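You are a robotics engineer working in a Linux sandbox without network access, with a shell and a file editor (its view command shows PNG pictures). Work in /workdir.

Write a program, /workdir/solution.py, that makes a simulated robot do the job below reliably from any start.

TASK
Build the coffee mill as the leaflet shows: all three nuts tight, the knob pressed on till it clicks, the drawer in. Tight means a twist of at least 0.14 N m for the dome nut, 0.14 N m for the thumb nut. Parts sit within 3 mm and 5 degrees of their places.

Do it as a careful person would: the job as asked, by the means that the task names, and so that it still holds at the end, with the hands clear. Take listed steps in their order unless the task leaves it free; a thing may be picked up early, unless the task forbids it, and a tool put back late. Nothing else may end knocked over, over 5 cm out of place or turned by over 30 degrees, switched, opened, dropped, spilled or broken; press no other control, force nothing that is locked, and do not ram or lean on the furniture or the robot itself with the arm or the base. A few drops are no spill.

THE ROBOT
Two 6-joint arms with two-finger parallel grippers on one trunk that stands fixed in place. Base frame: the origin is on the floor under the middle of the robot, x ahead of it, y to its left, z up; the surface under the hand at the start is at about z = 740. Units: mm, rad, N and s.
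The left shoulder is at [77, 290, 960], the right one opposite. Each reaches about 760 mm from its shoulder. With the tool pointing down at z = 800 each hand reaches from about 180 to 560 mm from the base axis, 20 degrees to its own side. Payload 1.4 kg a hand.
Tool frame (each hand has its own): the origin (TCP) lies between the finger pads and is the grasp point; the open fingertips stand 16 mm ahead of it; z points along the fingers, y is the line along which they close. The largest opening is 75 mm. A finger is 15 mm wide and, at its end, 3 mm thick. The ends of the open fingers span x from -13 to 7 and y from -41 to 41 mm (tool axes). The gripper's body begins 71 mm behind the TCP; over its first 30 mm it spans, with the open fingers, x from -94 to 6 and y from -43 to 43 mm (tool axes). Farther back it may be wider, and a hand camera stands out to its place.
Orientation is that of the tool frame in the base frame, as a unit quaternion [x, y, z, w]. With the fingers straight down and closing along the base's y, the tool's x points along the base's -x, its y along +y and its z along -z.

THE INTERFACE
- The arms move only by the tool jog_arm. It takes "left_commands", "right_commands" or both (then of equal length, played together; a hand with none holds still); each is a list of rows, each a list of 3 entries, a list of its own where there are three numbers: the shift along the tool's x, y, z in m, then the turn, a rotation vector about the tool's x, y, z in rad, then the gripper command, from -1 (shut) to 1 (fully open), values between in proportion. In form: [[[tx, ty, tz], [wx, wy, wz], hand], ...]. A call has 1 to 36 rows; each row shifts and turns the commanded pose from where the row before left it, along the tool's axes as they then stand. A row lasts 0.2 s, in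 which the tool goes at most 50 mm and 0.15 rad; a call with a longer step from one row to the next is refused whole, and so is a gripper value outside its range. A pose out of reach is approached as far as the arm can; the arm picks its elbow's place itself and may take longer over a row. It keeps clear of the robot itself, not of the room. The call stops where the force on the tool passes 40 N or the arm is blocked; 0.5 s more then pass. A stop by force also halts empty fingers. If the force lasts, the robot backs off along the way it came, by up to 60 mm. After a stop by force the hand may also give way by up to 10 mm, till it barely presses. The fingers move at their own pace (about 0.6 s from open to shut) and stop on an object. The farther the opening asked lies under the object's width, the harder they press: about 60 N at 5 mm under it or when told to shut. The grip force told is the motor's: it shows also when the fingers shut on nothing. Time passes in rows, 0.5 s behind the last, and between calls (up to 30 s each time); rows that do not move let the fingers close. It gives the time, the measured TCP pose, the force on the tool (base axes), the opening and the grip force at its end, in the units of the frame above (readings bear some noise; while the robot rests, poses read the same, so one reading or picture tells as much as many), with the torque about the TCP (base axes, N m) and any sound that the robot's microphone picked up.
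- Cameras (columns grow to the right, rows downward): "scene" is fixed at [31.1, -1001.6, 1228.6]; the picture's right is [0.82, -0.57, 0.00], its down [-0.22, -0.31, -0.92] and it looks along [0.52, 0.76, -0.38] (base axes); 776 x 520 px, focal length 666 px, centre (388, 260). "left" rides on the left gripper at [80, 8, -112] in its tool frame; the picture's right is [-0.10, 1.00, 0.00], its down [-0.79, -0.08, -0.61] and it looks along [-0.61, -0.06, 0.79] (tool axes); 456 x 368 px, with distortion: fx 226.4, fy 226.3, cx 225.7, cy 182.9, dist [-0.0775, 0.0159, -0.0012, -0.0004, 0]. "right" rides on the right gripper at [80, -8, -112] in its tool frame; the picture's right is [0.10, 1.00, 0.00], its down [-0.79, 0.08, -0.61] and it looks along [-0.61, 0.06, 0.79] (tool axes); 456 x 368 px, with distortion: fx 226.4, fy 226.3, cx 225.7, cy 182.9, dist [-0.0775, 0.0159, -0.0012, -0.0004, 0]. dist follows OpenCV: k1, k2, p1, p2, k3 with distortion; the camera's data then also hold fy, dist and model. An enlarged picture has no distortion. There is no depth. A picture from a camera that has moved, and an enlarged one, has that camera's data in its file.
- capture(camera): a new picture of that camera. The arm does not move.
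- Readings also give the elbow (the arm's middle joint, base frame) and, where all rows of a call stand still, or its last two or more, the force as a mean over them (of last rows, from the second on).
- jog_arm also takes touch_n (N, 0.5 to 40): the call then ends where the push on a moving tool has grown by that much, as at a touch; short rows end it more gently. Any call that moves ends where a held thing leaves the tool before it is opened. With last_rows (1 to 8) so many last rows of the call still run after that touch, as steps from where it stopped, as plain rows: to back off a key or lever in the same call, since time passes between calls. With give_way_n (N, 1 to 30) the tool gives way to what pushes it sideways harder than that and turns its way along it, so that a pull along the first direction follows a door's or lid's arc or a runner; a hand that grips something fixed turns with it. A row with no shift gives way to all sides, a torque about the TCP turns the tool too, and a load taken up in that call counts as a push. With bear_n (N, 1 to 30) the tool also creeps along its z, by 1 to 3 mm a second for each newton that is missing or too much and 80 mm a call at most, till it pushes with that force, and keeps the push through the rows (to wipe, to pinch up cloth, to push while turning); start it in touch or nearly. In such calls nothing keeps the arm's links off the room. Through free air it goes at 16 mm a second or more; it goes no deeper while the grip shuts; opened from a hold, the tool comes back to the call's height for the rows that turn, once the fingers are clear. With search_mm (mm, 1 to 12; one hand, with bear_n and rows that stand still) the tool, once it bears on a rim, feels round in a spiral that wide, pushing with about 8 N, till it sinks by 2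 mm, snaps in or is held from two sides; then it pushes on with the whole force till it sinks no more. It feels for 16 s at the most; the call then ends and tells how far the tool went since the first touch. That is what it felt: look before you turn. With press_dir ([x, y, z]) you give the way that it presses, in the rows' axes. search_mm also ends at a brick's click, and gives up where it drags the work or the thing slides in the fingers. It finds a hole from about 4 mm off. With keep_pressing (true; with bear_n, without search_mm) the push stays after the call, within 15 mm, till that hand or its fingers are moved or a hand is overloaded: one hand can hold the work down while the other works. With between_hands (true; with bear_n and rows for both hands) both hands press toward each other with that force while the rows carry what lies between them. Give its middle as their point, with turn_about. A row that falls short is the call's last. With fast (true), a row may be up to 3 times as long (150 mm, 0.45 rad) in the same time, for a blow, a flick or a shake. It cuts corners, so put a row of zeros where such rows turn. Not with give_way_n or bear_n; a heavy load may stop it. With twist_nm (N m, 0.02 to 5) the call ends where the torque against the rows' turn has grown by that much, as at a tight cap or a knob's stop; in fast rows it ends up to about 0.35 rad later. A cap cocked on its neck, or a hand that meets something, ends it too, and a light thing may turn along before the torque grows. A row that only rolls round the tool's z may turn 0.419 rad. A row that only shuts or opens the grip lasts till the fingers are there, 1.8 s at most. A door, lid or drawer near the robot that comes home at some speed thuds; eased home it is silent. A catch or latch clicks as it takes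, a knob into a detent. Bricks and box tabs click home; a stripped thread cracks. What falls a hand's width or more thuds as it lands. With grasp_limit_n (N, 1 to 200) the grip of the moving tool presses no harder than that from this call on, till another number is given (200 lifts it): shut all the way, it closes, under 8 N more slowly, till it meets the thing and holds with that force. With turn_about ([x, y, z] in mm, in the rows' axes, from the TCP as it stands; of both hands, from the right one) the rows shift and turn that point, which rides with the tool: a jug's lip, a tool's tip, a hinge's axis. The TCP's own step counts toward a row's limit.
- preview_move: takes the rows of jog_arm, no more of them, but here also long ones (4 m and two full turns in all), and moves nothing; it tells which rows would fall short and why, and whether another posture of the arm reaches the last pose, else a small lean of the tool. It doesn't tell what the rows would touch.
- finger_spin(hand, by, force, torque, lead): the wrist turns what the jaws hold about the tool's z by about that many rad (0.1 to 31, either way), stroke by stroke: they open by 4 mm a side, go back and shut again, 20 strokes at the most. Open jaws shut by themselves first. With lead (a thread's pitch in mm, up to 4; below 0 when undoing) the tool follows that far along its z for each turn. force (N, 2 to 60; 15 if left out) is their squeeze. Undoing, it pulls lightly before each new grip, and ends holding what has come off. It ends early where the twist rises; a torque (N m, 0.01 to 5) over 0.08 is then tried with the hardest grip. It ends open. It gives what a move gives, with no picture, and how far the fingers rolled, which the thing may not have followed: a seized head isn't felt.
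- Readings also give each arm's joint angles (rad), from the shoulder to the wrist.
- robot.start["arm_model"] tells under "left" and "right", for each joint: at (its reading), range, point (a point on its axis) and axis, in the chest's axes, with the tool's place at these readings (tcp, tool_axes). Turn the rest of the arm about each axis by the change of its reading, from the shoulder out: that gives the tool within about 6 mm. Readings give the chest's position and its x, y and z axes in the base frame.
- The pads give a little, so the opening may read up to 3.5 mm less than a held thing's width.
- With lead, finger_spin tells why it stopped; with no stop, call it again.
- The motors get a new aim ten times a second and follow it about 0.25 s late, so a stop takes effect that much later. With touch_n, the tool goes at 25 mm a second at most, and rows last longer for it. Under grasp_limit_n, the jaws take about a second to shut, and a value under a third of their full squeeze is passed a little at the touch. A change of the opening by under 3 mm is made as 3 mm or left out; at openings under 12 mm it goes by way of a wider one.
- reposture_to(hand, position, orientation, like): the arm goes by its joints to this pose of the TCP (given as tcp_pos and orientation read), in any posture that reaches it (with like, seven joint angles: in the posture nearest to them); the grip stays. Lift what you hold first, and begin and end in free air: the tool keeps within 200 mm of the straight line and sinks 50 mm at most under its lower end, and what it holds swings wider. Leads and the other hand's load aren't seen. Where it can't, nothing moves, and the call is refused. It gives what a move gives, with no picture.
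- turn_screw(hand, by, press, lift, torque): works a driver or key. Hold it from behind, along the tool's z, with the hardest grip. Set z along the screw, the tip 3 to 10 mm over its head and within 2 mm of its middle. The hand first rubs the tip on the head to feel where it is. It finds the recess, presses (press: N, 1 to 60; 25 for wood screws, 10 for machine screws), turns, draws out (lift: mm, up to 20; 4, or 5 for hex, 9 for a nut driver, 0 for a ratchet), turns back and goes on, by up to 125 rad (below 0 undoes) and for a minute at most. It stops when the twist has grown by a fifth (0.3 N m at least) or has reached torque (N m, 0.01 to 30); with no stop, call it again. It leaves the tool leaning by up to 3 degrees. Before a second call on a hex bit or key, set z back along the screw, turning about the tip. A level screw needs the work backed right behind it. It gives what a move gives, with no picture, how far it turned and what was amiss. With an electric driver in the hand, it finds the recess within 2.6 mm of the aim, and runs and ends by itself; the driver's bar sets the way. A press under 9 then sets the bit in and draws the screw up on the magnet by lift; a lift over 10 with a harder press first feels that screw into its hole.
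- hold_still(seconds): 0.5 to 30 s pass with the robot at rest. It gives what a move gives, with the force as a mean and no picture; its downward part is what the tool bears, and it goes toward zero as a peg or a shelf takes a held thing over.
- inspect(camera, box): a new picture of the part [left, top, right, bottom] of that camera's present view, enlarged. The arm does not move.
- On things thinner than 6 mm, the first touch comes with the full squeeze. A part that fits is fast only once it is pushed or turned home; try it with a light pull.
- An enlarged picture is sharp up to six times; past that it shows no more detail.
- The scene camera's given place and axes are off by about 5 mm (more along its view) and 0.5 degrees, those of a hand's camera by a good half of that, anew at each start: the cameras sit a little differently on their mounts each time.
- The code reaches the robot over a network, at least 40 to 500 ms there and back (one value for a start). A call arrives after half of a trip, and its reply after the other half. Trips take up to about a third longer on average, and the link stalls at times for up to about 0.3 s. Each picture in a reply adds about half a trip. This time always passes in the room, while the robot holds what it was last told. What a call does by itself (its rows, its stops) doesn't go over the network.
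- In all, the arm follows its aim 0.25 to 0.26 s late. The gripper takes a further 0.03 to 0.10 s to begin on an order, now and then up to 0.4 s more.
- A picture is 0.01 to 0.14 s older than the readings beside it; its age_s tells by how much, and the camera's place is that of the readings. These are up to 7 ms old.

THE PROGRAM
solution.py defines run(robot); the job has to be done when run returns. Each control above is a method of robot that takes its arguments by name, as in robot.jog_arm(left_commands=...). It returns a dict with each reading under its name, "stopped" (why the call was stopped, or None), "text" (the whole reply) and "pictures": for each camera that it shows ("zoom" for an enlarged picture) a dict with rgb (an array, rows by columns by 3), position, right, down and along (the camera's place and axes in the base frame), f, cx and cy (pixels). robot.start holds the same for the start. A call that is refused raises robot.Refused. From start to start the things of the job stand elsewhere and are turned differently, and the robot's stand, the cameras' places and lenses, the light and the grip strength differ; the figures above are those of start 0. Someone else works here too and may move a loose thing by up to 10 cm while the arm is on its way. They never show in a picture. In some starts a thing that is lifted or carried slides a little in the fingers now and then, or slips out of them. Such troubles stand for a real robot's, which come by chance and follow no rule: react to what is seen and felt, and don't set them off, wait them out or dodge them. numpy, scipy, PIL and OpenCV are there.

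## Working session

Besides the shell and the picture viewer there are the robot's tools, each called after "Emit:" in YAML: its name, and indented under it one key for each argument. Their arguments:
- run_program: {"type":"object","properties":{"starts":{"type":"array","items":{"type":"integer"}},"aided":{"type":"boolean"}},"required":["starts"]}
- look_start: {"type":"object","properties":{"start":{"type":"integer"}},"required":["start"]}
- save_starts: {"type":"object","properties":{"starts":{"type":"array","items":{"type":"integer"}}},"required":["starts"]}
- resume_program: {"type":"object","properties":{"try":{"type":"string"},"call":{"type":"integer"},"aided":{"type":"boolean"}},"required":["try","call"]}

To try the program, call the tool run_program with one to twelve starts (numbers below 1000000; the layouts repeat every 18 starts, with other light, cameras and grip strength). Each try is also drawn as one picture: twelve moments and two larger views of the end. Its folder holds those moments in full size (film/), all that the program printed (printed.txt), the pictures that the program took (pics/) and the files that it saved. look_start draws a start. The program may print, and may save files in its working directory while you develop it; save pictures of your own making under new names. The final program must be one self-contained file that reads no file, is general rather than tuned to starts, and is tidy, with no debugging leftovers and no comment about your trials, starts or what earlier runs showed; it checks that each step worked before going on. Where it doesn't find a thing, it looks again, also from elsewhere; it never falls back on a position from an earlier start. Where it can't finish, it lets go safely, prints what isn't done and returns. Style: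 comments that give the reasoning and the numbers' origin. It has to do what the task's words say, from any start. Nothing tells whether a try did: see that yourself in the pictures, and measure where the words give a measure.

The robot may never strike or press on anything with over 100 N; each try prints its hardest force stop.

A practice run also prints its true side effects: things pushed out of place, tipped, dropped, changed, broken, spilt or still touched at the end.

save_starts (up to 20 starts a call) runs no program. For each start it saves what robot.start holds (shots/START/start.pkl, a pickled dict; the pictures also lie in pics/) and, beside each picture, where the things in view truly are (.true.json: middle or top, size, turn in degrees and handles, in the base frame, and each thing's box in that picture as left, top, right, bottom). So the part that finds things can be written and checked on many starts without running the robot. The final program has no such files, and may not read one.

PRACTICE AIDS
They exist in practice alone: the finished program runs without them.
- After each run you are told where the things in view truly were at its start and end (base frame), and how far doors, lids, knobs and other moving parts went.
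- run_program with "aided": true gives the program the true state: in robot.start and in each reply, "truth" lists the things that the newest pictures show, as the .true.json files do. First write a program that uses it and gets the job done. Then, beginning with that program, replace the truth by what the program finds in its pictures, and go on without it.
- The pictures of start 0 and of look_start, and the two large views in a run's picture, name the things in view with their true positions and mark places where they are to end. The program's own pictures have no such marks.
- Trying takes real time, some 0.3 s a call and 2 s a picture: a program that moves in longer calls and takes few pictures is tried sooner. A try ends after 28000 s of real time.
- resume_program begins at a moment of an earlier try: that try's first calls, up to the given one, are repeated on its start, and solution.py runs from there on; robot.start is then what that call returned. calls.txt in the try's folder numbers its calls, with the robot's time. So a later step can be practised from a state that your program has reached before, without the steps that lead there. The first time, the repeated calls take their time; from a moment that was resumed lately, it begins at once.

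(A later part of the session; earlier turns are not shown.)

```bash
cd /workdir; cat src/00* src/10_geometry.py src/20_camera.py src/25_shapes.py src/26_parts.py 2>/dev/null | head -700
```

```text
from functools import cached_property, lru_cache
from itertools import combinations, groupby, product

import cv2
import numpy as np
from scipy.linalg import block_diag
from scipy.optimize import linear_sum_assignment
from scipy.spatial import ConvexHull
from scipy.spatial.transform import Rotation

TABLE = 740.0                       # height of the table top, from the task
EX, EY, EZ = np.eye(3)


class Trouble(Exception):
    """A step did not work out."""


# ---------------------------------------------------------------------------------------------
# Geometry. Poses are 4 x 4 matrices in mm; a small change of pose is (shift, rotation vector).
# ---------------------------------------------------------------------------------------------

def rot(vector):
    return cv2.Rodrigues(np.asarray(vector, float))[0]


def rotvec(R):
    sine = np.array([R[2, 1] - R[1, 2], R[0, 2] - R[2, 0], R[1, 0] - R[0, 1]]) / 2
    size, cosine = norm(sine), (np.trace(R) - 1) / 2
    if cosine < -0.9:               # the sine says little about the axis near half a turn
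        return Rotation.from_matrix(R).as_rotvec()
    return sine * (np.arctan2(size, cosine) / size) if size > 1e-9 else sine


def norm(v):
    return np.linalg.norm(v, axis=-1)


def unit(v):
    return v / np.maximum(norm(v), 1e-9)[..., None]


def wrap(angle, period=2 * np.pi):
    return (angle + period / 2) % period - period / 2


def pose(place=(0, 0, 0), R=np.eye(3)):
    T = np.eye(4)
    T[:3, :3], T[:3, 3] = R, place
    return T


def upright(x, y, z=TABLE, yaw=0.0):
    return pose((x, y, z), rot(EZ * yaw))


def inv(T):
    return pose(-T[:3, 3] @ T[:3, :3], T[:3, :3].T)


def apply(T, points):
    return np.asarray(points, float) @ T[:3, :3].T + T[:3, 3]


def shifted(T, shift):
    return pose(T[:3, 3] + shift, T[:3, :3])


def nudged(T, change):
    """T after a shift and a turn about its own origin, both in the outer axes."""
    return pose(T[:3, 3] + change[:3], rot(change[3:]) @ T[:3, :3])


def change_between(A, B):
    return np.r_[B[:3, 3] - A[:3, 3], rotvec(B[:3, :3] @ A[:3, :3].T)]


def yaw_of(T):
    return np.arctan2(T[1, 0], T[0, 0])


def tilt_of(T):
    return np.arccos(np.clip(T[2, 2], -1, 1))


def heading(angle):
    return np.array([np.cos(angle), np.sin(angle), 0.0])


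def hand_axes(yaw, lean=0.0):
    """Fingers down, leaning out towards the heading yaw, with the camera behind them."""
    return rot(EZ * yaw) @ rot(-EY * lean) @ np.diag([-1.0, 1.0, -1.0])


def lever(axes, pivots, point):
    """Change of a pose at the point (6 x n) for a unit turn about each of the axes."""
    return np.vstack([np.cross(axes, point - pivots).T, np.transpose(axes)])


def gently(count):
    """The parts of a way that so many steps reach, with a gentle start and end."""
    speeds = np.minimum(np.minimum(np.arange(count), np.arange(count)[::-1]) * 0.4 + 0.3, 1)
    return np.cumsum(speeds) / speeds.sum()


def slopes(function, steps):
    """Value and Jacobian of a function of a small change, by finite differences."""
    value = function(np.zeros(len(steps)))
    return value, np.stack([(function(d) - value) / d.sum() for d in np.diag(steps)], -1)


POSE_STEPS = np.array([1e-2] * 3 + [1e-4] * 3)


# ---------------------------------------------------------------------------------------------
# Pictures, and the table's grain as the frame of reference
# ---------------------------------------------------------------------------------------------

class View:
    """A picture and the pose T of the camera that took it."""

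    def __init__(self, picture):
        self.rgb = np.ascontiguousarray(picture["rgb"], np.uint8)
        self.size = np.array(self.rgb.shape[1::-1])
        axes = np.array([picture["right"], picture["down"], picture["along"]]).T
        self.given = pose(picture["position"], Rotation.from_matrix(axes).as_matrix())
        self.T = self.given
        self.f = np.array([picture["f"], picture.get("fy", picture["f"])])
        self.centre = np.array([picture["cx"], picture["cy"]]) - 0.5    # pixel centres at 0, 1, ...
        self.dist = picture.get("dist")
        self.blind = np.zeros(self.rgb.shape[:2], bool)                 # covered by the hand
        self.cache = {}

    @property
    def eye(self):
        return self.T[:3, 3]

    def project(self, points, T=None):
        T = self.T if T is None else T
        local = (points - T[:3, 3]) @ T[:3, :3]
        flat = np.clip(local[..., :2] / np.maximum(local[..., 2:], 1e-3), -1.7, 1.7)
        if self.dist is not None:
            k1, k2, p1, p2, k3 = self.dist
            x, y = flat[..., 0], flat[..., 1]
            r2 = x * x + y * y
            gain = 1 + r2 * (k1 + r2 * (k2 + r2 * k3)) + 2 * (p1 * y + p2 * x)
            flat = np.stack([x * gain + p2 * r2, y * gain + p1 * r2], -1)
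        return flat * self.f + self.centre

    def rays(self, pixels, T=None):
        flat = (np.asarray(pixels, float) - self.centre) / self.f
        if self.dist is not None:
            flat = cv2.undistortPoints(flat.reshape(-1, 1, 2), np.eye(3),
                                       np.array(self.dist, float)).reshape(flat.shape)
        T = self.T if T is None else T
        return np.concatenate([flat, np.ones_like(flat[..., :1])], -1) @ T[:3, :3].T

    def on_level(self, pixels, z=TABLE, T=None):
        T = self.T if T is None else T
        rays = self.rays(pixels, T)
        return T[:3, 3] + rays * (z - T[2, 3]) / np.minimum(rays[..., 2:], -1e-3)

    def shows(self, pixels, margin=2):
        inside = np.all((pixels >= margin) & (pixels <= self.size - 1 - margin), -1)
        index = np.clip(pixels, 0, self.size - 1).astype(int)
        return inside & ~self.blind[index[..., 1], index[..., 0]]

    def scale_at(self, point):
        """Pixels per mm."""
        return self.f[0] / max((point - self.eye) @ self.T[:3, 2], 1.0)

    def blurred(self, sigma):
        sigma = round(sigma, 1)
        if sigma not in self.cache:
            self.cache[sigma] = cv2.GaussianBlur(self.rgb.astype(np.float32), (0, 0), sigma)
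        return self.cache[sigma]


def sample(image, pixels):
    """Bilinear lookup at an array of pixels (..., 2)."""
    flat = np.asarray(pixels, np.float32).reshape(-1, 2)
    count = len(flat)
    flat = np.resize(flat, (count // 1024 + 1, 1024, 2))      # remap wants a map under 32768 wide
    values = cv2.remap(image, flat, None, cv2.INTER_LINEAR, borderMode=cv2.BORDER_REPLICATE)
    return values.reshape(-1, *image.shape[2:])[:count].reshape(*np.shape(pixels)[:-1],
                                                                *image.shape[2:])


class TableMap:
    """The speckled table top seen from above.

    The arm's readings are off by degrees, but a hand picture laid onto this map gives its camera's
    true pose to a fraction of a millimetre, since some hundred patches of grain match."""

    CELL = 1.5                      # mm; the speckles are 5 to 10 mm across
    CORNER = np.array([120.0, -750.0])
    SHAPE = (600, 1000)             # a little more than both arms can reach
    PATCH = 14                      # half a patch, in cells

    def __init__(self):
        self.grain = np.zeros(self.SHAPE, np.float32)
        self.edges = None           # lines round the table top
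        self.coarse = self.points(np.moveaxis(np.mgrid[:self.SHAPE[0]:5, :self.SHAPE[1]:5], 0, -1))

    def points(self, cells):
        return np.insert(self.CORNER + np.asarray(cells) * self.CELL, 2, TABLE, axis=-1)

    def cells(self, points):
        index = np.rint((np.asarray(points)[..., :2] - self.CORNER) / self.CELL).astype(int)
        index = np.clip(index, 0, np.array(self.SHAPE) - 1)
        return index[..., 0], index[..., 1]

    def spread(self, coarse):
        return cv2.warpAffine(coarse.astype(np.float32), np.array([[5.0, 0, 0], [0, 5.0, 0]]),
                              self.SHAPE[::-1], borderMode=cv2.BORDER_REPLICATE)

    def lay(self, view):
        """The picture as it falls on the table's plane, and how many pixels a cell gets."""
        pixels = self.spread(view.project(self.coarse))
        seen = cv2.remap((~view.blind).astype(np.uint8), pixels, None, cv2.INTER_NEAREST)
        # Along the line of sight the picture is foreshortened, and that limits its worth.
        finest = view.f[0] * self.CELL * (view.eye[2] - TABLE) / norm(self.coarse - view.eye) ** 2
        return cv2.remap(view.blurred(0.6), pixels, None, cv2.INTER_LINEAR), seen * self.spread(finest)

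    def grain_of(self, view):
        """Speckles of the grey, not too dark areas, brought to an even contrast; and their worth."""
        image, worth = self.lay(view)
        red, green, blue = cv2.split(cv2.GaussianBlur(image, (0, 0), 1.5))
        high = np.maximum(np.maximum(red, green), blue)
        low = np.minimum(np.minimum(red, green), blue)
        grey = (worth > 0.3) & (high - low < 0.25 * high) & (high > 45)
        grey = cv2.erode(grey.astype(np.float32), np.ones((5, 5), np.uint8))

        def mean(values, sigma):
            return (cv2.GaussianBlur(values * grey, (0, 0), sigma)
                    / (cv2.GaussianBlur(grey, (0, 0), sigma) + 1e-4))

        light = np.log(cv2.cvtColor(image, cv2.COLOR_RGB2GRAY) + 5)
        detail = mean(light, 1.0) - mean(light, 4.0)
        detail /= np.sqrt(mean(detail ** 2, 8.0)) + 0.004
        return np.clip(detail, -2, 2) * grey, np.minimum(worth, 1.2) * grey

    def blend(self, views):
        """The views' common grain, with the finer views counting for more."""
        total, weight = 0, 1e-3
        for view in views:
            grain, worth = self.grain_of(view)
            total, weight = total + grain * worth ** 2, weight + worth ** 2
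        return total / weight

    def survey(self, views):
        """Take the grain from views of known pose. The table is where they agree on it."""
        grains = [self.grain_of(view) for view in views]
        total = sum(grain * worth ** 2 for grain, worth in grains)
        weight = sum(worth ** 2 for _, worth in grains) + 1e-3
        self.grain = total / weight
        agreed = np.zeros(self.SHAPE, bool)
        for (grain, worth), view in zip(grains, views):
            if view.dist is not None:       # the scene camera's tiles would only agree with themselves
                other = (total - grain * worth ** 2) / (weight - worth ** 2)
                both, own, others = (cv2.GaussianBlur(a * b, (0, 0), 5) for a, b in
                                     ((grain, other), (grain, grain), (other, other)))
                agreed |= (both > 0.65 * np.sqrt((own + 0.05) * (others + 0.05))) & (grain * other != 0)
        agreed = cv2.morphologyEx(agreed.astype(np.uint8), cv2.MORPH_OPEN, np.ones((9, 9), np.uint8))
        _, labels, stats, _ = cv2.connectedComponentsWithStats(agreed)
        cells = np.argwhere(labels == 1 + np.argmax(stats[1:, cv2.CC_STAT_AREA]))
        self.edges = ConvexHull(self.points(cells)[:, :2]).equations

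    def inside(self, points):
        """How far points lie inside the table's edge. The outline found is up to 20 mm too wide."""
        return -(points[..., :2] @ self.edges[:, :2].T + self.edges[:, 2]).max(-1) - 15

    def match(self, grain, other, search):
        """Places in one grain, and the same places in the other, up to search mm away."""
        half, search = self.PATCH, int(search / self.CELL) + 1
        span = half + search
        filled = cv2.blur(((grain != 0) & (other != 0)).astype(np.float32), (2 * half, 2 * half))
        spots, shifts = [], []
        for i, j in np.argwhere(filled[span:-span:half, span:-span:half] > 0.8) * half + span:
            scores = cv2.matchTemplate(other[i - span:i + span, j - span:j + span],
                                       grain[i - half:i + half, j - half:j + half],
                                       cv2.TM_CCOEFF_NORMED)
            _, best, _, (b, a) = cv2.minMaxLoc(scores)
            if best > 0.55 and 0 < a < 2 * search and 0 < b < 2 * search:
                low, high = scores[[a - 1, a], [b, b - 1]], scores[[a + 1, a], [b, b + 1]]
                fine = (low - high) / (2 * (low + high - 2 * best) - 1e-9)  # a parabola's peak
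                # Along a straight edge, such as a floor board's, the match is undecided.
                if scores[max(a - 4, 0):a + 5:8, max(b - 4, 0):b + 5:4].max() < best - 0.15:
                    spots.append([i - 0.5, j - 0.5])
                    shifts.append(np.array([a, b]) + fine - search)
        spots = np.reshape(spots, (-1, 2))
        return self.points(spots), self.points(spots + np.reshape(shifts, (-1, 2)))

    def locate(self, view, doubt):
        """Move the camera, now off by up to doubt mm on the table, to its true pose.

        Gives the pose's covariance, or None (and leaves the pose) if too little table matches."""
        guess = view.T
        prior = np.diag(1 / np.square([doubt / 2] * 3 + [doubt / 400] * 3))
        search = doubt
        for _ in range(4):
            seeming, points = self.match(self.grain_of(view)[0], self.grain, search)
            if len(points) < 12:
                break
            pixels, before = view.project(seeming), view.project(points)
            for tolerance in (search / 2, search / 4, 1.0, 0.5, 0.3, 0.3):
                miss, J = slopes(lambda d: view.project(points, nudged(view.T, d)) - pixels,
                                 POSE_STEPS)
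                H, pull = normal_equations(miss, J, tolerance)
                view.T = nudged(view.T, -np.linalg.solve(
                    H + prior, pull + prior @ change_between(guess, view.T)))
            if np.sum(norm(miss) < 0.7) >= 15 and np.median(norm(pixels - before)) < 3:
                return np.linalg.inv(H + prior)
            search = max(search / 3, 5)
        view.T = guess
        return None


def normal_equations(miss, J, tolerance):
    """For matches that miss by so many pixels; those beyond the tolerance count less and less."""
    # Overlapping patches share their noise: count each as good to 0.3 px only.
    weight = 1 / (1 + (norm(miss) / tolerance) ** 2) ** 2 / 0.3 ** 2
    return np.einsum("n,nai,naj->ij", weight, J, J), np.einsum("n,nai,na->i", weight, J, miss)


# ---------------------------------------------------------------------------------------------
# Shapes, and fitting them to pictures
# ---------------------------------------------------------------------------------------------

def circle(radius, z, at=(0, 0)):
    angles = np.linspace(0, 2 * np.pi, 41 if radius > 5 else 21)
    return np.c_[at[0] + radius * np.cos(angles), at[1] + radius * np.sin(angles), 0 * angles + z]


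def turned(*profile, at=(0, 0)):
    """Corners of a round body from the (radius, height) pairs of its profile."""
    return np.vstack([circle(radius, z, at)[1:] for radius, z in profile])


def rod(radius, low, high, at=(0, 0)):
    return turned((radius, low), (radius, high), at=at)


def block(xs, ys, zs):
    """Corners of a box; a single number stands for the span from minus to plus that much."""
    spans = [span if np.ndim(span) else (-span, span) for span in (xs, ys, zs)]
    return np.stack(np.meshgrid(*spans), -1).reshape(-1, 3).astype(float)


def rectangle(xs, ys, zs):
    """The closed outline of a box that is flat along one axis, given there as [position]."""
    return block(xs, ys, zs)[[0, 1, 3, 2, 0]]


def thinned(points, cell=3.0):
    return points[np.unique(np.floor(points / cell), axis=0, return_index=True)[1]]


class Shape:
    """A union of convex solids, each given by its paint and corners, with lines on the surface."""

    def __init__(self, *solids, lines=()):
        self.paints = [paint for paint, _ in solids]
        self.solids = [corners for _, corners in solids]
        self.corners = np.vstack(self.solids)
        self.middle = (self.corners.min(0) + self.corners.max(0)) / 2
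        self.radius = norm(self.corners - self.middle).max()
        planes, ends, sides = [], [], []
        for corners in self.solids:
            hull = ConvexHull(corners)
            planes.append(np.unique(hull.equations.round(4), axis=0))
            face, opposite = np.nonzero(hull.neighbors > np.arange(len(hull.neighbors))[:, None])
            ends.append(corners[hull.simplices[face[:, None], (opposite[:, None] + [1, 2]) % 3]])
            sides.append(hull.equations[np.c_[face, hull.neighbors[face, opposite]], :3])
        for line in lines:
            ends.append(np.stack([line[:-1], line[1:]], 1))
            sides.append(0 * ends[-1])
        self.planes = np.vstack(planes).astype(np.float32)
        self.firsts = np.cumsum([0] + [len(p) for p in planes[:-1]])
        ends, sides = np.vstack(ends), np.vstack(sides)
        flatness = np.sum(sides[:, 0] * sides[:, 1], -1)
        real = flatness < 0.9999
        self.ends, self.sides, self.sharp = ends[real], sides[real], flatness[real] < 0.75
        self.knots = thinned(self.corners)

    @cached_property
    def wire(self):
        """Points along all edges."""
        return thinned(np.vstack([np.linspace(a, b, int(norm(b - a) / 2) + 2) for a, b in self.ends]))

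    def heights(self, T, points):
        """Of the points over each face's plane."""
        local = apply(inv(T), points).astype(np.float32)
        return local @ self.planes[:, :3].T + self.planes[:, 3]

    def distance(self, T, points):
        """From each point to the surface; negative inside, and a little low near corners."""
        return np.maximum.reduceat(self.heights(T, points), self.firsts, -1).min(-1)

    def gap(self, T, other, where):
        """The room between this shape and another; only roughly where it is over 25 mm."""
        apart = self.distance(T, apply(where, other.middle)) - other.radius
        if apart > 25:
            return apart
        return min(self.distance(T, apply(where, other.wire)).min(),
                   other.distance(where, apply(T, self.knots)).min())

    def hides(self, T, points, eye, skin=0.25):
        """Whether the line from each point to the eye runs deeper than skin through a solid."""
        near, far = self.heights(T, points) + skin, self.heights(T, eye) + skin
        crossing = near / np.where(near == far, 1e-6, near - far)
        enters = np.maximum.reduceat(np.where(near > far, crossing, 0), self.firsts, -1)
        leaves = np.minimum.reduceat(np.where(near <= far, crossing, 1), self.firsts, -1)
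        return np.any(np.minimum(leaves, 1) > np.maximum(enters, 0), -1)

    def outline(self, T, view, blockers=(), count=400):
        """Evenly spread points on the visible edges, and the edges' directions, in own axes."""
        facing = np.einsum("nsi,ni->ns", self.sides, apply(inv(T), view.eye) - self.ends[:, 0]) >= 0
        ends = self.ends[(facing[:, 0] != facing[:, 1]) | (self.sharp & facing[:, 0])]
        pixels = view.project(apply(T, ends))
        lengths = np.minimum(norm(pixels[:, 1] - pixels[:, 0]), 1000) + 1e-6
        run = np.cumsum(lengths)
        at = np.linspace(0, run[-1], int(min(run[-1] / 2, count)) + 2)[1:-1]
        edge = np.searchsorted(run, at)
        along = ends[edge, 1] - ends[edge, 0]
        points = ends[edge, 1] - along * ((run[edge] - at) / lengths[edge])[:, None]
        world = apply(T, points)
        seen = view.shows(view.project(world), 3)
        for shape, where, skin in [(self, T, 0.25)] + [(*blocker, -0.7) for blocker in blockers]:
            seen[seen] = ~shape.hides(where, world[seen], view.eye, skin)
        return points[seen], unit(along[seen])

    def draw(self, image, T, view, values=None):
        """Fill the solids into an image of the view, the far ones first."""
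        solids = [apply(T, corners) for corners in self.solids]
        for k in np.argsort([-norm(corners.mean(0) - view.eye) for corners in solids]):
            hull = cv2.convexHull(np.rint(view.project(solids[k]) * 8).astype(np.int32))
            cv2.fillConvexPoly(image, hull, 1 if values is None else int(values[k]), shift=3)
        return image


def edges_near(view, pixels, normals, reach):
    """The offset along each normal of the likeliest edge within reach px, and its strength."""
    step = max(reach / 8, 0.7)
    offsets = np.arange(-9, 10) * step
    light = np.log(sample(view.blurred(0.7 * 2 ** round(np.log2(step / 0.7))),
                          pixels[:, None] + offsets[:, None] * normals[:, None]) + 15)
    slope = norm(light[:, 2:] - light[:, :-2]) / np.sqrt(3)
    low, mid, high = slope[:, :-2], slope[:, 1:-1], slope[:, 2:]
    offsets = offsets[2:-2] + step * (low - high) / np.minimum(2 * (low + high - 2 * mid), -1e-6)
    strength = np.where((mid >= low) & (mid > high), mid ** 2 / (mid ** 2 + 0.08 ** 2), 0)
    best = np.argmax(np.sqrt(mid) * strength * np.exp(-1.5 * (offsets / reach) ** 2), 1)
    rows = np.arange(len(best))
    return np.clip(offsets[rows, best], -9 * step, 9 * step), strength[rows, best]


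def fit(shape, T, views, freedom, reach, blockers=()):
    """Move a shape from T until its edges lie on those in the pictures, up to reach mm away.

    The columns of freedom are the changes of pose that are likely (one standard deviation).
    Gives the pose, and the share of the visible outline that the pictures bear out."""
    start, x = T, np.zeros(freedom.shape[1])
    middle = apply(T, shape.middle)
    scales = [view.scale_at(middle) for view in views]
    rounds = int(np.log(max(reach * max(scales) / 2.5, 1)) / np.log(1.5)) + 3
    for k in range(rounds):
        if k % 3 == 0:
            outlines = [shape.outline(T, view, blockers) for view in views]
        H, pull, borne = np.eye(len(x)), -x, []
        for view, scale, (points, along) in zip(views, scales, outlines):
            if len(points) < 8:
                continue
            world = apply(T, points)
            pixels = view.project(world)
            normals = unit(view.project(world + 0.1 * along @ T[:3, :3].T) - pixels) @ QUARTER_TURN
            span = max(reach * scale / 1.5 ** k, 2.5)
            offsets, strength = edges_near(view, pixels, normals, span)
            push = np.stack([np.sum((view.project(world + 0.1 * e) - pixels) * normals, -1) / 0.1
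                             for e in np.eye(3)], -1)
            J = np.c_[push, np.cross(world - T[:3, 3], push)] @ freedom
            weight, step = strength, np.zeros(len(x))
            for _ in range(4):      # neighbouring points err alike, so each counts for little
                gain = J.T * weight / (span / 2) ** 2
                step = np.linalg.solve(np.eye(len(x)) + gain @ J, gain @ offsets - x)
                weight = strength / (1 + ((offsets - J @ step) / (span / 4)) ** 2)
            H, pull = H + gain @ J, pull + gain @ offsets
            borne.append(strength * (np.abs(offsets) < max(1.0, 0.4 * scale)))
        if not borne:
            return start, 0.0
        x = x + np.linalg.solve(H, pull)
        T = nudged(start, freedom @ x)
    return T, np.concatenate(borne).mean()


QUARTER_TURN = np.array([[0.0, 1.0], [-1.0, 0.0]])


# ---------------------------------------------------------------------------------------------
# The mill's parts and the gripper. All sizes were measured in enlarged pictures, in mm. A part's
# origin is at its foot and on its axis, and its z points up as in the finished mill.
# ---------------------------------------------------------------------------------------------

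TOP = 88.0                          # of the box; its drawer opens towards -y
STUDS = [(54.5, 54.5), (-54.5, -54.5)]
EARS = [(77, 0), (-77, 0)]          # the holes in the hopper's arms
PIN = (85, 0)                       # on the crank, for the knob
FORWARD = rot(EX * np.pi / 2).T     # lays a turned body along -y

SHAPES = {
    "box": Shape(("brown", block(75, 75, (4, 13))), ("brown", block(71, 71, (13, 78))),
                 ("brown", block(74, 74, (78, TOP))),
                 *[("steel", rod(3, TOP, 104, at)) for at in STUDS],
                 lines=[circle(20.3, TOP), rectangle(51, [-71], (13.1, 54.5))]),
    "spindle": Shape(("dark", rod(3, 0, 7.2)), ("dark", turned((14.7, 7.2), (7, 31.3))),
                     ("steel", rod(4.9, 31.3, 120.6)), ("steel", rod(4.3, 120.6, 128.5)),
                     ("steel", rod(2.8, 128.5, 134.5))),
    "ring burr": Shape(("dark", rod(19.2, 0, 20.8)), ("dark", rod(27, 20.8, 23.8)),
                       ("dark", turned((19.6, 23.8), (19.6, 31.5), (18.6, 33))),
                       lines=[circle(16, 33)]),
    "hopper": Shape(("red", rod(26, 4, 14)), ("red", turned((26, 14), (42.6, 36), (42.6, 44.6))),
                    ("red", rod(10.1, 32.5, 63)), ("red", block(70, 10, (2, 7))),
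                    *[("red", rod(11.8, 0, 8, at)) for at in EARS],
                    lines=[circle(39.6, 44.6), circle(5.5, 63),
                           *[circle(3.7, 8, at) for at in EARS]]),
    "thumb nut": Shape(("brass", rod(10.9, 0.8, 11)), lines=[circle(10.5, 12), circle(3.4, 12)]),
    "lid": Shape(("brass", rod(44.1, 0, 1.7)), ("brass", rod(15.5, 5.7, 16)),
                 lines=[circle(10.6, 16)]),
    "sleeve": Shape(("black", rod(8.9, 0, 12)), lines=[circle(5.8, 11.8)]),
    "setting ring": Shape(("steel", rod(17.2, 0.7, 7.3)), lines=[circle(16.6, 8), circle(5.65, 7.3)]),
    "crank": Shape(("black", block(10.9, 10.9, (0, 7.8))), ("black", block((10.9, 77), 6, (1, 7.2))),
                   ("black", rod(10.6, 0, 8.2, PIN)), ("steel", rod(2.9, 8.2, 24, PIN)),
                   lines=[rectangle(3.9, 3.9, [7.8])]),
    "dome nut": Shape(("steel", rod(10.9, 0.8, 9.6)), ("steel", turned((9, 11), (6.6, 16), (1, 18)))),
    "knob": Shape(("wood", rod(9.1, 0, 18)),
                  ("wood", turned((9.1, 18), (15, 23), (15, 33.5), (13, 36.5), (6.5, 39)))),
    "drawer": Shape(("wood", block(48, (0, 116), (0, 34))), ("brown", block(55.5, (-8, 0), (0, 41))),
                    ("steel", rod(8.7, 18, 28.5, (0, 20)) @ FORWARD),
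                    ("steel", rod(3.5, 8, 18, (0, 20)) @ FORWARD),
                    lines=[rectangle(44, (4, 112), [34])]),
    "stand": Shape(("wood", rod(28, 0, 12)), lines=[circle(4, 12)]),
    # Details of the box and of the spindle that are measured by themselves.
    "stud": Shape(("steel", rod(2.9, 96.5, 104))),
    "square": Shape(("steel", block(3.55, 3.55, (120.6, 128.5)))),
}

TIP = 16.0                          # the fingertips stand so far ahead of the TCP


@lru_cache(maxsize=None)
def gripper(opening, whole=False):
    """The hand in its tool frame, whole with the camera. The fingers are triangles that widen away from the camera."""
    inner = opening / 2
    levels = [block((back, 6), (inner, inner + thick), [z]) for back, thick, z in
              [(-6, 3, TIP), (-31, 8, -12), (-58, 15, -33), (-96, 21, -47), (-96, 24, -71)]]
    fingers = [np.vstack(levels[k:k + 2]) * [1, side, 1] for k in range(4) for side in (1, -1)]
    body = [block((-96, 7), 46, (-95, -60)), block((-78, -10), 34, (-210, -95))]
    camera = [block((68, 102), 24, (-140, -98)), block((-10, 68), 20, (-140, -120))]
    return Shape(*[("black", corners) for corners in fingers + body + whole * camera])


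def fingertips(opening):
    """The fingers' ends exactly as the hand camera sees them; only their outer edges count."""
    end = np.vstack([block(5.75, (0.05, 2.9), [15.5]), block((-27.5, 5.75), [0.05], [-12.5]),
                     [[5.75, 7.9, -12.5], [-27.5, 5.9, -12.5]]]) + [0, opening / 2, 0]
    shape = Shape(("black", end), ("black", end * [1, -1, 1]))
    real = np.any(shape.ends[..., 2] > 0, 1)
    shape.ends, shape.sides, shape.sharp = shape.ends[real], shape.sides[real], ~real[real]
    return shape
```

```bash
cd /workdir; cat src/30_arm.py src/40_eyes.py
```

```text
# ---------------------------------------------------------------------------------------------
# The arms
# ---------------------------------------------------------------------------------------------

class Chain:
    """An arm's kinematics as the robot tells them: a turning base, three joints that bend in one
    plane, a wrist that swings sideways, and the roll."""

    JOINTS = [0, 1, 3, 4, 5, 6]     # the third of the seven listed joints is locked

    def __init__(self, start, side):
        model = start["arm_model"][side]
        chest = np.array(start["chest position"])
        self.zero = np.array(model["at"])[self.JOINTS]
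        self.low, self.high = np.array(model["range"])[self.JOINTS].T
        self.pivots = np.array(model["point"])[self.JOINTS] + chest
        self.axes = unit(np.array(model["axis"])[self.JOINTS])
        self.tool = pose(model["tcp"] + chest,
                         Rotation.from_matrix(np.transpose(model["tool_axes"])).as_matrix())
        self.twists = np.zeros((6, 4, 4))
        self.twists[:, :3, :3] = np.cross(np.eye(3), self.axes[:, None])
        self.twists[:, :3, 3] = np.cross(self.pivots, self.axes)
        self.base = self.pivots[0]
        self.sense = np.sign(self.axes[0, 2])       # which way the base joint counts
        along = np.linalg.lstsq(np.c_[self.axes[5], -self.axes[4]],
                                self.pivots[4] - self.pivots[5], rcond=None)[0][0]
        self.wrist = apply(inv(self.tool), self.pivots[5] + along * self.axes[5])  # last two meet
        self.shoulder = np.array([norm((self.pivots[1] - self.base)[:2]), self.pivots[1, 2]])
        self.lengths = norm(np.diff([*self.pivots[1:4], apply(self.tool, self.wrist)], axis=0))
        self.origin = np.zeros(6)
        self.origin = self.zero - self.solve(self.tool)

    def links(self, q):
        """How the base and each link have moved (7 poses), for one set of angles or an array."""
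        angles = (q - self.zero)[..., None, None]
        steps = (np.eye(4) + np.sin(angles) * self.twists
                 + (1 - np.cos(angles)) * (self.twists @ self.twists))
        links = [np.broadcast_to(np.eye(4), steps[..., 0, :, :].shape)]
        for j in range(6):
            links.append(links[-1] @ steps[..., j, :, :])
        return np.stack(links, -3)

    def frames(self, q):
        """The tool's pose, and each joint's axis and pivot."""
        links = self.links(q)
        R, t = links[..., :6, :3, :3], links[..., :6, :3, 3]
        return (links[..., 6, :, :] @ self.tool, np.einsum("...ij,...j->...i", R, self.axes),
                np.einsum("...ij,...j->...i", R, self.pivots) + t)

    def forward(self, q):
        return self.links(q)[..., 6, :, :] @ self.tool

    def jacobian(self, q):
        T, axes, pivots = self.frames(q)
        return lever(axes, pivots, T[:3, 3])

    def solve(self, T):
        """Joint angles, elbow up, for a pose or an array of poses; NaN where out of reach."""
        wrist = T[..., :3, :3] @ self.wrist + T[..., :3, 3]
        flat = wrist[..., :2] - self.base[:2]
        yaw = np.arctan2(flat[..., 1], flat[..., 0])
        out = np.stack([np.cos(yaw), np.sin(yaw), 0 * yaw], -1)
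        left = np.cross(EZ, out)
        x, z = T[..., :3, 0], T[..., :3, 2]
        lean = np.arctan2(np.sum(z * out, -1), -z[..., 2])
        swing = np.arcsin(np.clip(np.sum(z * left, -1), -1, 1))
        back = -out * np.cos(lean)[..., None] - EZ * np.sin(lean)[..., None]
        roll = np.arctan2(np.sum(np.cross(back, x) * z, -1), np.sum(back * x, -1))
        upper, fore, last = self.lengths
        r = norm(flat) - self.shoulder[0] - last * np.sin(lean)
        h = wrist[..., 2] - self.shoulder[1] + last * np.cos(lean)
        span = np.hypot(r, h)
        with np.errstate(invalid="ignore"):
            bend = np.arccos((span ** 2 - upper ** 2 - fore ** 2) / (2 * upper * fore))
        stoop = np.arctan2(r, h) - np.arctan2(fore * np.sin(bend), upper + fore * np.cos(bend))
        return self.origin + np.stack([self.sense * yaw, stoop, bend, np.pi - lean - stoop - bend,
                                       -self.sense * swing, self.sense * roll], -1)

    def margin(self, q):
        """How far the joints are from their stops; a stretched elbow counts as a stop."""
        room = np.minimum(q - self.low, self.high - q)
        room[..., 2] -= 0.15
        return np.nan_to_num(room.min(-1), nan=-1.0)


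class Drift:
    """Learns how the hand's true pose differs from its readings: a Gaussian process over joint
    offsets, sag, backlash and a crooked base, with a smooth rest. The sizes of these terms were
    measured with the hand cameras."""

    OFFSETS = np.array([0.003, 0.01, 0.003, 0.04, 0.03, 0.04])      # rad
    SAG = np.array([0, 0.0016, 0, 0.025, 0.026, 0])                 # rad per N m of a 1 kg hand
    BACKLASH = np.array([0.0023, 0.0008, 0, 0.0002, 0.0003, 0.0012])
    REST = np.diag(np.square([0.35] * 3 + [0.001] * 3))
    NOISE = np.diag(np.square([0.2] * 3 + [0.0007] * 3))

    def __init__(self, chain):
        self.chain = chain
        self.samples = []
        self.weights = None

    def features(self, q, slack):
        """The usual error of the tool's pose, and its change for one sigma of each unknown."""
        T, axes, pivots = self.chain.frames(q)
        tcp = T[:3, 3]
        J = lever(axes, pivots, tcp)
        torques = np.sum(axes * np.cross(apply(T, (-40, 0, -120)) - pivots, -9.81e-3 * EZ), -1)
        usual = torques * self.SAG - slack * self.BACKLASH
        return J @ usual, np.hstack([
            J * self.OFFSETS, J * torques * self.SAG / 3, J * slack * (self.BACKLASH / 4 + 0.0003),
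            np.eye(6)[:, :3] * [10, 2.5, 2.5], lever(np.eye(3), pivots[0], tcp) * [0.004, 0.017, 0.008],
            lever(T[:3, :3].T, tcp, tcp) * 0.004, np.vstack([T[:3, :3], np.zeros((3, 3))]) * 0.4])

    def nearness(self, a, b):
        return np.exp(-np.sum((a[:, None] - b[None]) ** 2, -1) / (2 * 0.35 ** 2))

    def covariance(self, qs, features):
        stacked = np.vstack(features)
        return (stacked @ stacked.T + np.kron(self.nearness(qs, qs), self.REST)
                + np.kron(np.eye(len(qs)), self.NOISE))

    def learn(self, q, slack, error, covariance):
        usual, features = self.features(q, slack)
        self.samples.append((q, features, error - usual, covariance))
        if len(self.samples) > 50:          # keep the wide-ranging first ones and the latest
            del self.samples[12]
        qs, features, errors, covariances = zip(*self.samples)
        self.qs = np.array(qs)
        gains = np.linalg.solve(self.covariance(self.qs, features) + block_diag(*covariances),
                                np.concatenate(errors))
        self.weights = np.vstack(features).T @ gains
        self.rests = gains.reshape(-1, 6) @ self.REST

    def error(self, q, slack):
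        usual, features = self.features(q, slack)
        if self.weights is None:
            return usual
        return usual + features @ self.weights + self.nearness(q[None], self.qs)[0] @ self.rests


class Arm:
    """One arm, moved to true poses in spite of its soft joints.

    Each joint sticks until its command is a friction band ahead of it. So commands are led by that
    band in the direction each joint has to go. The robot takes only relative rows, so the command
    it holds is tracked here, and corrected, like the band, by how far the joints really went.
    The joints' figures were measured by moving them to and fro, with and without a load."""

    BAND = np.array([0.006, 0.021, 0.017, 0.014, 0.015, 0.017])     # rad, typical lag of each joint
    SCATTER = np.array([0.003, 0.006, 0.006, 0.004, 0.003, 0.004])  # rad, from stick and slip
    STIFFNESS = np.array([80, 80, 70, 10, 10, 10]) * 1000.0         # N mm per rad
    PULSE = np.array([1.0, 1.0, 1.0, 1.7, 1.7, 1.7])    # extra height of a pulse for each rad to go
    OPEN = 75.0
    load_point = np.zeros(3)        # where the load acts, in the tool's frame

    def __init__(self, robot, side):
        self.robot, self.side = robot, side
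        self.chain = Chain(robot.start, side)
        self.drift = Drift(self.chain)
        self.slack = np.zeros(6)        # the side each joint's backlash is on, -1 to 1
        self.opening = self.OPEN        # as commanded, in mm
        self.read(robot.start)
        self.command = self.q.copy()
        self.lift = np.zeros(6)         # what is added to the command to bear the load
        self.band = self.BAND.copy()
        self.breakaway = 1.2 * np.c_[self.BAND, self.BAND]          # backwards, forwards
        self.doubt = np.array([np.diag([b / 2, b / 6]) ** 2 for b in self.BAND])    # command, band
        self.mount = inv(self.told) @ View(robot.start["pictures"][side]).given     # of the camera
        self.bias = np.zeros(6)         # what the last picture adds to the drift, here and now
        self.held = None                # the thing in the fingers
        self.hold = None                # its pose in the tool's frame
        self.load = 0.0                 # N that the arm bears, or below 0 presses down with

    def read(self, reply):
        def value(name):
            return reply[f"{self.side}_{name}"]

        self.reply = reply
        self.q = np.array(value("joint angles"))[Chain.JOINTS]
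        told = pose(value("tcp_pos"), Rotation.from_quat(value("orientation")).as_matrix())
        # Angles and pose are both rounded, so each counts by the size of its steps.
        scale = 1 / np.array([0.15] * 3 + [0.002] * 3)
        self.q += np.linalg.lstsq(
            np.vstack([self.chain.jacobian(self.q) * scale[:, None], np.eye(6) / 0.002]),
            np.r_[change_between(self.chain.forward(self.q), told) * scale, np.zeros(6)], None)[0]
        self.told = self.chain.forward(self.q)
        self.width = value("grip_width")
        self.force, self.torque = np.array(value("wrist_force")), np.array(value("wrist_torque"))

    @property
    def T(self):
        """The tool's true pose."""
        return self.true_pose(self.q)

    def true_pose(self, q):
        return nudged(self.chain.forward(q), self.drift.error(q, self.slack) + self.bias)

    def angles(self, T, margin=0.02):
        """The joint readings at which the tool truly stands at T."""
        q = self.chain.solve(T)
        if np.isnan(q).any():
            q = self.chain.solve(shifted(T, 15 * unit(self.chain.pivots[1] - T[:3, 3])))
        for _ in range(3):
            if np.isnan(q).any():
                break
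            q = q + np.linalg.solve(self.chain.jacobian(q), change_between(self.true_pose(q), T))
        if self.chain.margin(q) < margin:
            raise Trouble(f"a pose is out of the {self.side} arm's reach")
        return q

    def reaches(self, T):
        """Whether the tool truly gets to T, with something to spare for a correction."""
        try:
            self.angles(T, 0.06)
        except Trouble:
            return False
        return True

    def levers(self, q, point):
        """How a point of the tool, given in its frame, moves with each joint (3 x 6)."""
        T, axes, pivots = self.chain.frames(q)
        return lever(axes, pivots, apply(T, point))[:3]

    def lift_at(self, q):
        return self.load * self.levers(q, self.load_point)[2] / self.STIFFNESS

    def lost_track(self):
        """After a stop the command is only known to be nearby."""
        self.command, self.lift = self.q.copy(), np.zeros(6)
        self.doubt[:, 0, 0] = (1.5 * self.BAND) ** 2
        self.doubt[:, 0, 1] = self.doubt[:, 1, 0] = 0

    def rows(self, commands, pace):
        """Rows through the joint commands, split where a step would be over the limits."""
        q = self.command + self.lift
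        rows, at = [], self.chain.forward(q)
        grip = float(np.clip(2 * self.opening / self.OPEN - 1, -1, 1))
        for goal in commands:
            whole = inv(at) @ self.chain.forward(goal)
            count = int(max(norm(whole[:3, 3]) / 45, norm(rotvec(whole[:3, :3])) / 0.135) / pace) + 1
            for part in np.linspace(q, goal, count + 1)[1:]:
                to = self.chain.forward(part)
                step = inv(at) @ to
                rows.append([(step[:3, 3] / 1000).tolist(), rotvec(step[:3, :3]).tolist(), grip])
                at = to
            q = goal
        return rows

    def play(self, commands, free=True, **options):
        """Command the joints through a list of angles; gives why the robot stopped, or None.

        With free, the arm touches nothing, so its lag tells of the command and the band."""
        lifts = np.array([self.lift_at(q) for q in commands])
        commands = np.clip(commands + lifts, self.chain.low + 0.002, self.chain.high - 0.002) - lifts
        rows, start = self.rows(commands + lifts, 3 if options.get("fast") else 1), self.q
        for first in range(0, len(rows), 36):
            self.read(self.robot.jog_arm(**{f"{self.side}_commands": rows[first:first + 36]},
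                                         **options))
            if self.reply["stopped"]:
                break
        expected, way = start, np.zeros(6)
        for command in commands:
            step = np.clip(expected, command - self.band, command + self.band) - expected
            expected, way = expected + step, np.where(step != 0, np.sign(step), way)
        moved = self.q - start
        far = np.abs(commands - start).max(0) > 2.5 * self.band + 0.01
        self.slack = np.where(far, way, np.clip(self.slack + moved / 0.0015, -1, 1))
        self.lift = lifts[-1]
        if self.reply["stopped"] or "out of reach" in self.reply["text"]:
            self.lost_track()
            return self.reply["stopped"] or "out of reach"
        self.doubt[:, 0, 0] += (0.002 * np.abs(commands[-1] - self.command).max()) ** 2 + 0.0004 ** 2
        self.command = commands[-1].copy()
        if free:
            self.learn_lag(commands, expected, way, moved)
        return None

    def learn_lag(self, commands, expected, way, moved):
        """A Kalman filter for each joint on its command and its band."""
        for j in range(6):
            sign = way[j] or (np.sign(moved[j]) if abs(moved[j]) > 0.003 else 0)
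            if not sign:
                continue
            if not way[j]:          # it slipped although its command seemed inside the band
                expected[j] = sign * ((sign * commands[:, j]).max() - self.band[j])
            h, P = np.array([1.0, -sign]), self.doubt[j]
            gain = P @ h / (h @ P @ h + self.SCATTER[j] ** 2)
            correction = gain * (self.q[j] - expected[j])
            self.command[j] += correction[0]
            self.band[j] = np.clip(self.band[j] + correction[1], *self.BAND[j] * np.array([0.5, 1.6]))
            self.doubt[j] = P - np.outer(gain, h @ P) + np.diag([0, (self.BAND[j] / 80) ** 2])

    def bear(self, load):
        """Take up a weight, or below 0 press down, by degrees: at once it would count as blocked."""
        for self.load in np.linspace(self.load, load, int(abs(load - self.load) / 3) + 2)[1:]:
            stopped = self.play([self.command], False)
        return stopped

    def led(self, path):
        """The commands that drag the joints along a path."""
        path = np.array(path)
        ahead = path[np.minimum(np.arange(len(path)) + 1, len(path) - 1)]
        behind = np.vstack([self.q, self.q, path])[:len(path)]
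        return path + self.band * np.clip((ahead - behind) / 0.002, -1, 1)

    def follow(self, path, **options):
        """Go along a path of joint angles, one a row, then ease the joints so they don't creep."""
        commands = self.led(path)
        rest = path[-1] + 0.2 * (commands[-1] - path[-1])
        return self.play([*commands, commands[-1], commands[-1], rest], **options)

    def line_to(self, T, speed):
        """Joint angles along a straight line to T, at a speed in mm/s."""
        start = self.T
        change = change_between(start, T)
        count = int(max(norm(change[:3]), 200 * norm(change[3:])) / (0.2 * speed)) + 1
        return [self.angles(nudged(start, change * (i + 1) / count), 0.0) for i in range(count)]

    def arc_to(self, start, centre, angle, step, lead=0.0):
        """Joint angles for turning from the pose start about a vertical axis, as on a thread."""
        parts = gently(int(abs(angle) / step) + 3)
        return [self.angles(pose(centre + EZ * lead * angle * part / (2 * np.pi), rot(EZ * angle * part))
                            @ shifted(start, -centre), 0.0) for part in parts]

    def sweep_to(self, stations, pace=1.0):
        """Joint angles through the stations, gently started and ended."""
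        stations = np.array([self.q, *stations])
        fine = np.vstack([self.q] + [np.linspace(a, b, 9)[1:]
                                     for a, b in zip(stations, stations[1:])])
        poses = self.chain.forward(fine)
        changes = np.array([change_between(a, b) for a, b in zip(poses, poses[1:])])
        # In rows, at a little under the 50 mm and 0.15 rad that a row may take.
        cost = np.r_[0, np.cumsum(np.maximum(norm(changes[:, :3]) / 42,
                                             norm(changes[:, 3:]) / 0.125) + 1e-6)] / pace
        at = gently(int(cost[-1]) + 3) * cost[-1]
        return np.transpose([np.interp(at, cost, column) for column in fine.T])

    def nudge(self, steps):
        """Move joints by a few mrad. Pulled steadily, a joint breaks loose with a jump of about
        10 mrad; a short pulse past its breakaway lag moves it less."""
        way = np.sign(steps) * (np.abs(steps) > 0.0008)
        index, start = (np.arange(6), (way > 0).astype(int)), self.q
        peak = start + way * (self.breakaway[index] + self.PULSE * np.abs(steps))
        self.play([np.where(way, peak, self.command), np.where(way, start + steps, self.command)], False)
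        short = way * (steps - (self.q - start))
        stuck = short > 0.7 * np.abs(steps)
        self.breakaway[index] += np.where(stuck, 0.003, np.clip(0.6 * self.PULSE * short, -0.005, 0.003))
        self.breakaway = np.clip(self.breakaway, 0.3 * self.BAND[:, None], 2.5 * self.BAND[:, None])

    def steps_to(self, point, target):
        """The steps of shoulder and wrist that take a point of the tool to a target nearby."""
        steps, joints = np.zeros(6), [1, 3, 4]
        steps[joints] = np.linalg.solve(self.levers(self.q, point)[:, joints],
                                        target - apply(self.T, point))
        return steps

    def inch(self, T, point, turn):
        """One nudge towards T: with all joints if the tool is askew by about turn, else with three."""
        askew = norm(change_between(self.T, T)[3:]) > 0.85 * turn
        self.nudge(self.angles(T) - self.q if askew else self.steps_to(point, apply(T, point)))

    def settle(self, T, within=1.2, point=(0, 0, 0), turn=0.018, tries=8):
        """Bring the tool to T, until the given point of it is within so many mm."""
        for _ in range(tries):
            miss = norm(apply(T, point) - apply(self.T, point))
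            if miss < within and norm(change_between(self.T, T)[3:]) < turn:
                return True
            if miss > 6:
                self.follow([self.angles(T)])
            else:
                self.inch(T, point, turn)
        return False

    def creep(self, T, point, turn=0.025):
        """Lower the tool to T in small steps that keep the given point of it in line."""
        stuck = 0
        for _ in range(25):
            miss = apply(self.T, point) - apply(T, point)
            if miss[2] < 0.5 or stuck == 3:
                break
            down = np.interp(norm(miss[:2]), [0.4, 1.2], [2.0, 0.7])
            self.inch(shifted(T, max(miss[2] - down, 0) * EZ), point, turn)
            stuck = stuck + 1 if (apply(self.T, point) - apply(T, point))[2] > miss[2] - 0.15 else 0
        return stuck < 3


# ---------------------------------------------------------------------------------------------
# Looking
# ---------------------------------------------------------------------------------------------

class Eyes:
    """Takes pictures and puts them into the table's frame."""

    def __init__(self, robot):
        self.robot = robot
        self.map = TableMap()
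        self.scene = View(robot.start["pictures"]["scene"])

    def enlarged(self, camera, wide, points, margin=0.0, most=6.0):
        """An enlarged picture round the points, from a camera that hasn't moved since wide."""
        pixels = wide.project(np.reshape(points, (-1, 3)))
        middle = (pixels.min(0) + pixels.max(0)) / 2
        size = np.ptp(pixels, axis=0) + 2 * margin * wide.scale_at(np.mean(points, 0))
        half = wide.size * np.clip((size / wide.size).max(), 1 / most, 1) / 2
        middle = np.clip(middle, half, wide.size - half)
        box = [int(round(v)) for v in (*(middle - half), *(middle + half))]
        view = View(self.robot.inspect(camera=camera, box=box)["pictures"]["zoom"])
        view.T = wide.T @ inv(wide.given) @ view.given
        if wide.blind.any():
            grid = np.stack(np.meshgrid(*(np.arange(0, n + 3, 4) for n in view.size)), -1)
            covered = sample(wide.blind.astype(np.float32),
                             wide.project(view.eye + 100 * view.rays(grid)))
            view.blind = cv2.warpAffine(covered, np.array([[4.0, 0, 0], [0, 4.0, 0]]),
                                        tuple(map(int, view.size))) > 0.5
        return view

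    def scene_tiles(self):
        """Enlarged pictures of all of the table that the scene camera sees."""
        area = self.map.coarse[12:100:2, 12:-12:2].reshape(-1, 3)
        pixels = self.scene.project(area)
        inside = self.scene.shows(pixels, 0)
        area, pixels = area[inside], pixels[inside]
        cell = np.floor(3 * (pixels - pixels.min(0)) / (np.ptp(pixels, axis=0) + 1)) @ [1, 3]
        return [self.enlarged("scene", self.scene, area[cell == k], 25, 3.5)
                for k in range(9) if np.sum(cell == k) > 20]

    def capture(self, arm):
        view = View(self.robot.capture(camera=arm.side)["pictures"][arm.side])
        self.place(view, arm, arm.T)
        return view

    @staticmethod
    def place(view, arm, tool):
        view.T = tool @ arm.mount
        covered = gripper(round(arm.width)).draw(np.zeros(view.blind.shape, np.uint8), tool, view)
        view.blind = cv2.dilate(covered, np.ones((3, 3), np.uint8)) > 0

    def look(self, arm):
        """A picture from the hand, which also refreshes the knowledge of the hand's true pose."""
        view = self.capture(arm)
        covariance = self.map.locate(view, 6)
        view.located = covariance is not None
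        if view.located:
            if arm.held is None:    # a load bends the arm, and that must not be learnt
                self.teach(arm, view, arm.q, arm.slack, covariance)
            arm.bias = arm.bias + change_between(arm.T, view.T @ inv(arm.mount))
        return view

    @staticmethod
    def teach(arm, view, q, slack, covariance):
        tool = view.T @ inv(arm.mount)
        carry = np.hstack([np.eye(6)[:, :3], lever(np.eye(3), view.eye, tool[:3, 3])])
        arm.drift.learn(q, slack, change_between(arm.chain.forward(q), tool),
                        carry @ covariance @ carry.T)

    def find_mount(self, arm):
        """Measure where the camera sits on the hand, by where it sees the open fingers."""
        wide = self.capture(arm)
        wide.T, wide.blind[:] = arm.mount, False
        view = self.enlarged(arm.side, wide, [[0, 45, 10], [0, -45, 10]], 10)
        T, borne = fit(fingertips(arm.width), np.eye(4), [view], 3 * np.eye(6)[:, :3], 9)
        if borne > 0.75:
            arm.mount = inv(T) @ arm.mount
        return borne > 0.75

    def calibrate(self, tiles, shots):
        """Find the true poses of the scene camera and of the shots (arm, view, angles, slack).

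        Every two pictures must agree on the table's grain. That leaves the shift, turn and scale
        of the whole open, and these follow from the arms' readings."""
        views = [self.scene] + [view for _, view, _, _ in shots]
        mounts = [np.eye(4)] + [arm.mount for arm, *_ in shots]
        guesses = [view.T @ inv(mount) for view, mount in zip(views, mounts)]
        doubts = [np.diag(np.square([6.0] * 3 + [0.009] * 3))]     # of the scene camera, as told
        for arm, group in groupby(shots, lambda shot: shot[0]):
            _, _, qs, slacks = zip(*group)
            doubts.append(arm.drift.covariance(
                np.array(qs), [arm.drift.features(*state)[1] for state in zip(qs, slacks)]))
        prior = np.linalg.inv(block_diag(*doubts))
        errors = np.zeros((len(views), 6))

        def camera(k, change=0):
            return nudged(guesses[k], errors[k] + change) @ mounts[k]

        for search in (60, 8):
            grains = [self.map.blend(tiles)] + [self.map.grain_of(view)[0] for view in views[1:]]
            pairs = []
            for i, j in combinations(range(len(views)), 2):
                in_j, in_i = self.map.match(grains[j], grains[i], search)
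                if len(in_i) >= 8:
                    pairs.append((i, j, views[i].project(in_i), views[j].project(in_j)))
            for tolerance in np.geomspace(search, search / 14, 5):
                H, pull = prior.copy(), prior @ errors.ravel()
                for i, j, in_i, in_j in pairs:
                    miss, J = slopes(lambda d: views[j].project(
                        views[i].on_level(in_i, T=camera(i, d[:6])), camera(j, d[6:])) - in_j,
                        np.tile(POSE_STEPS, 2))
                    index = np.r_[6 * i:6 * i + 6, 6 * j:6 * j + 6]
                    square, side = normal_equations(miss, J, tolerance)
                    H[np.ix_(index, index)] += square
                    pull[index] += side
                errors -= np.linalg.solve(H, pull).reshape(-1, 6)
            for k, view in enumerate(views):
                view.T = camera(k)
            for tile in tiles:
                tile.T = self.scene.T @ inv(self.scene.given) @ tile.given
        self.map.survey(tiles + views[1:])
        for arm, view, q, slack in shots:
            covariance = self.map.locate(view, 4)
            if covariance is not None:
                self.teach(arm, view, q, slack, covariance)
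```

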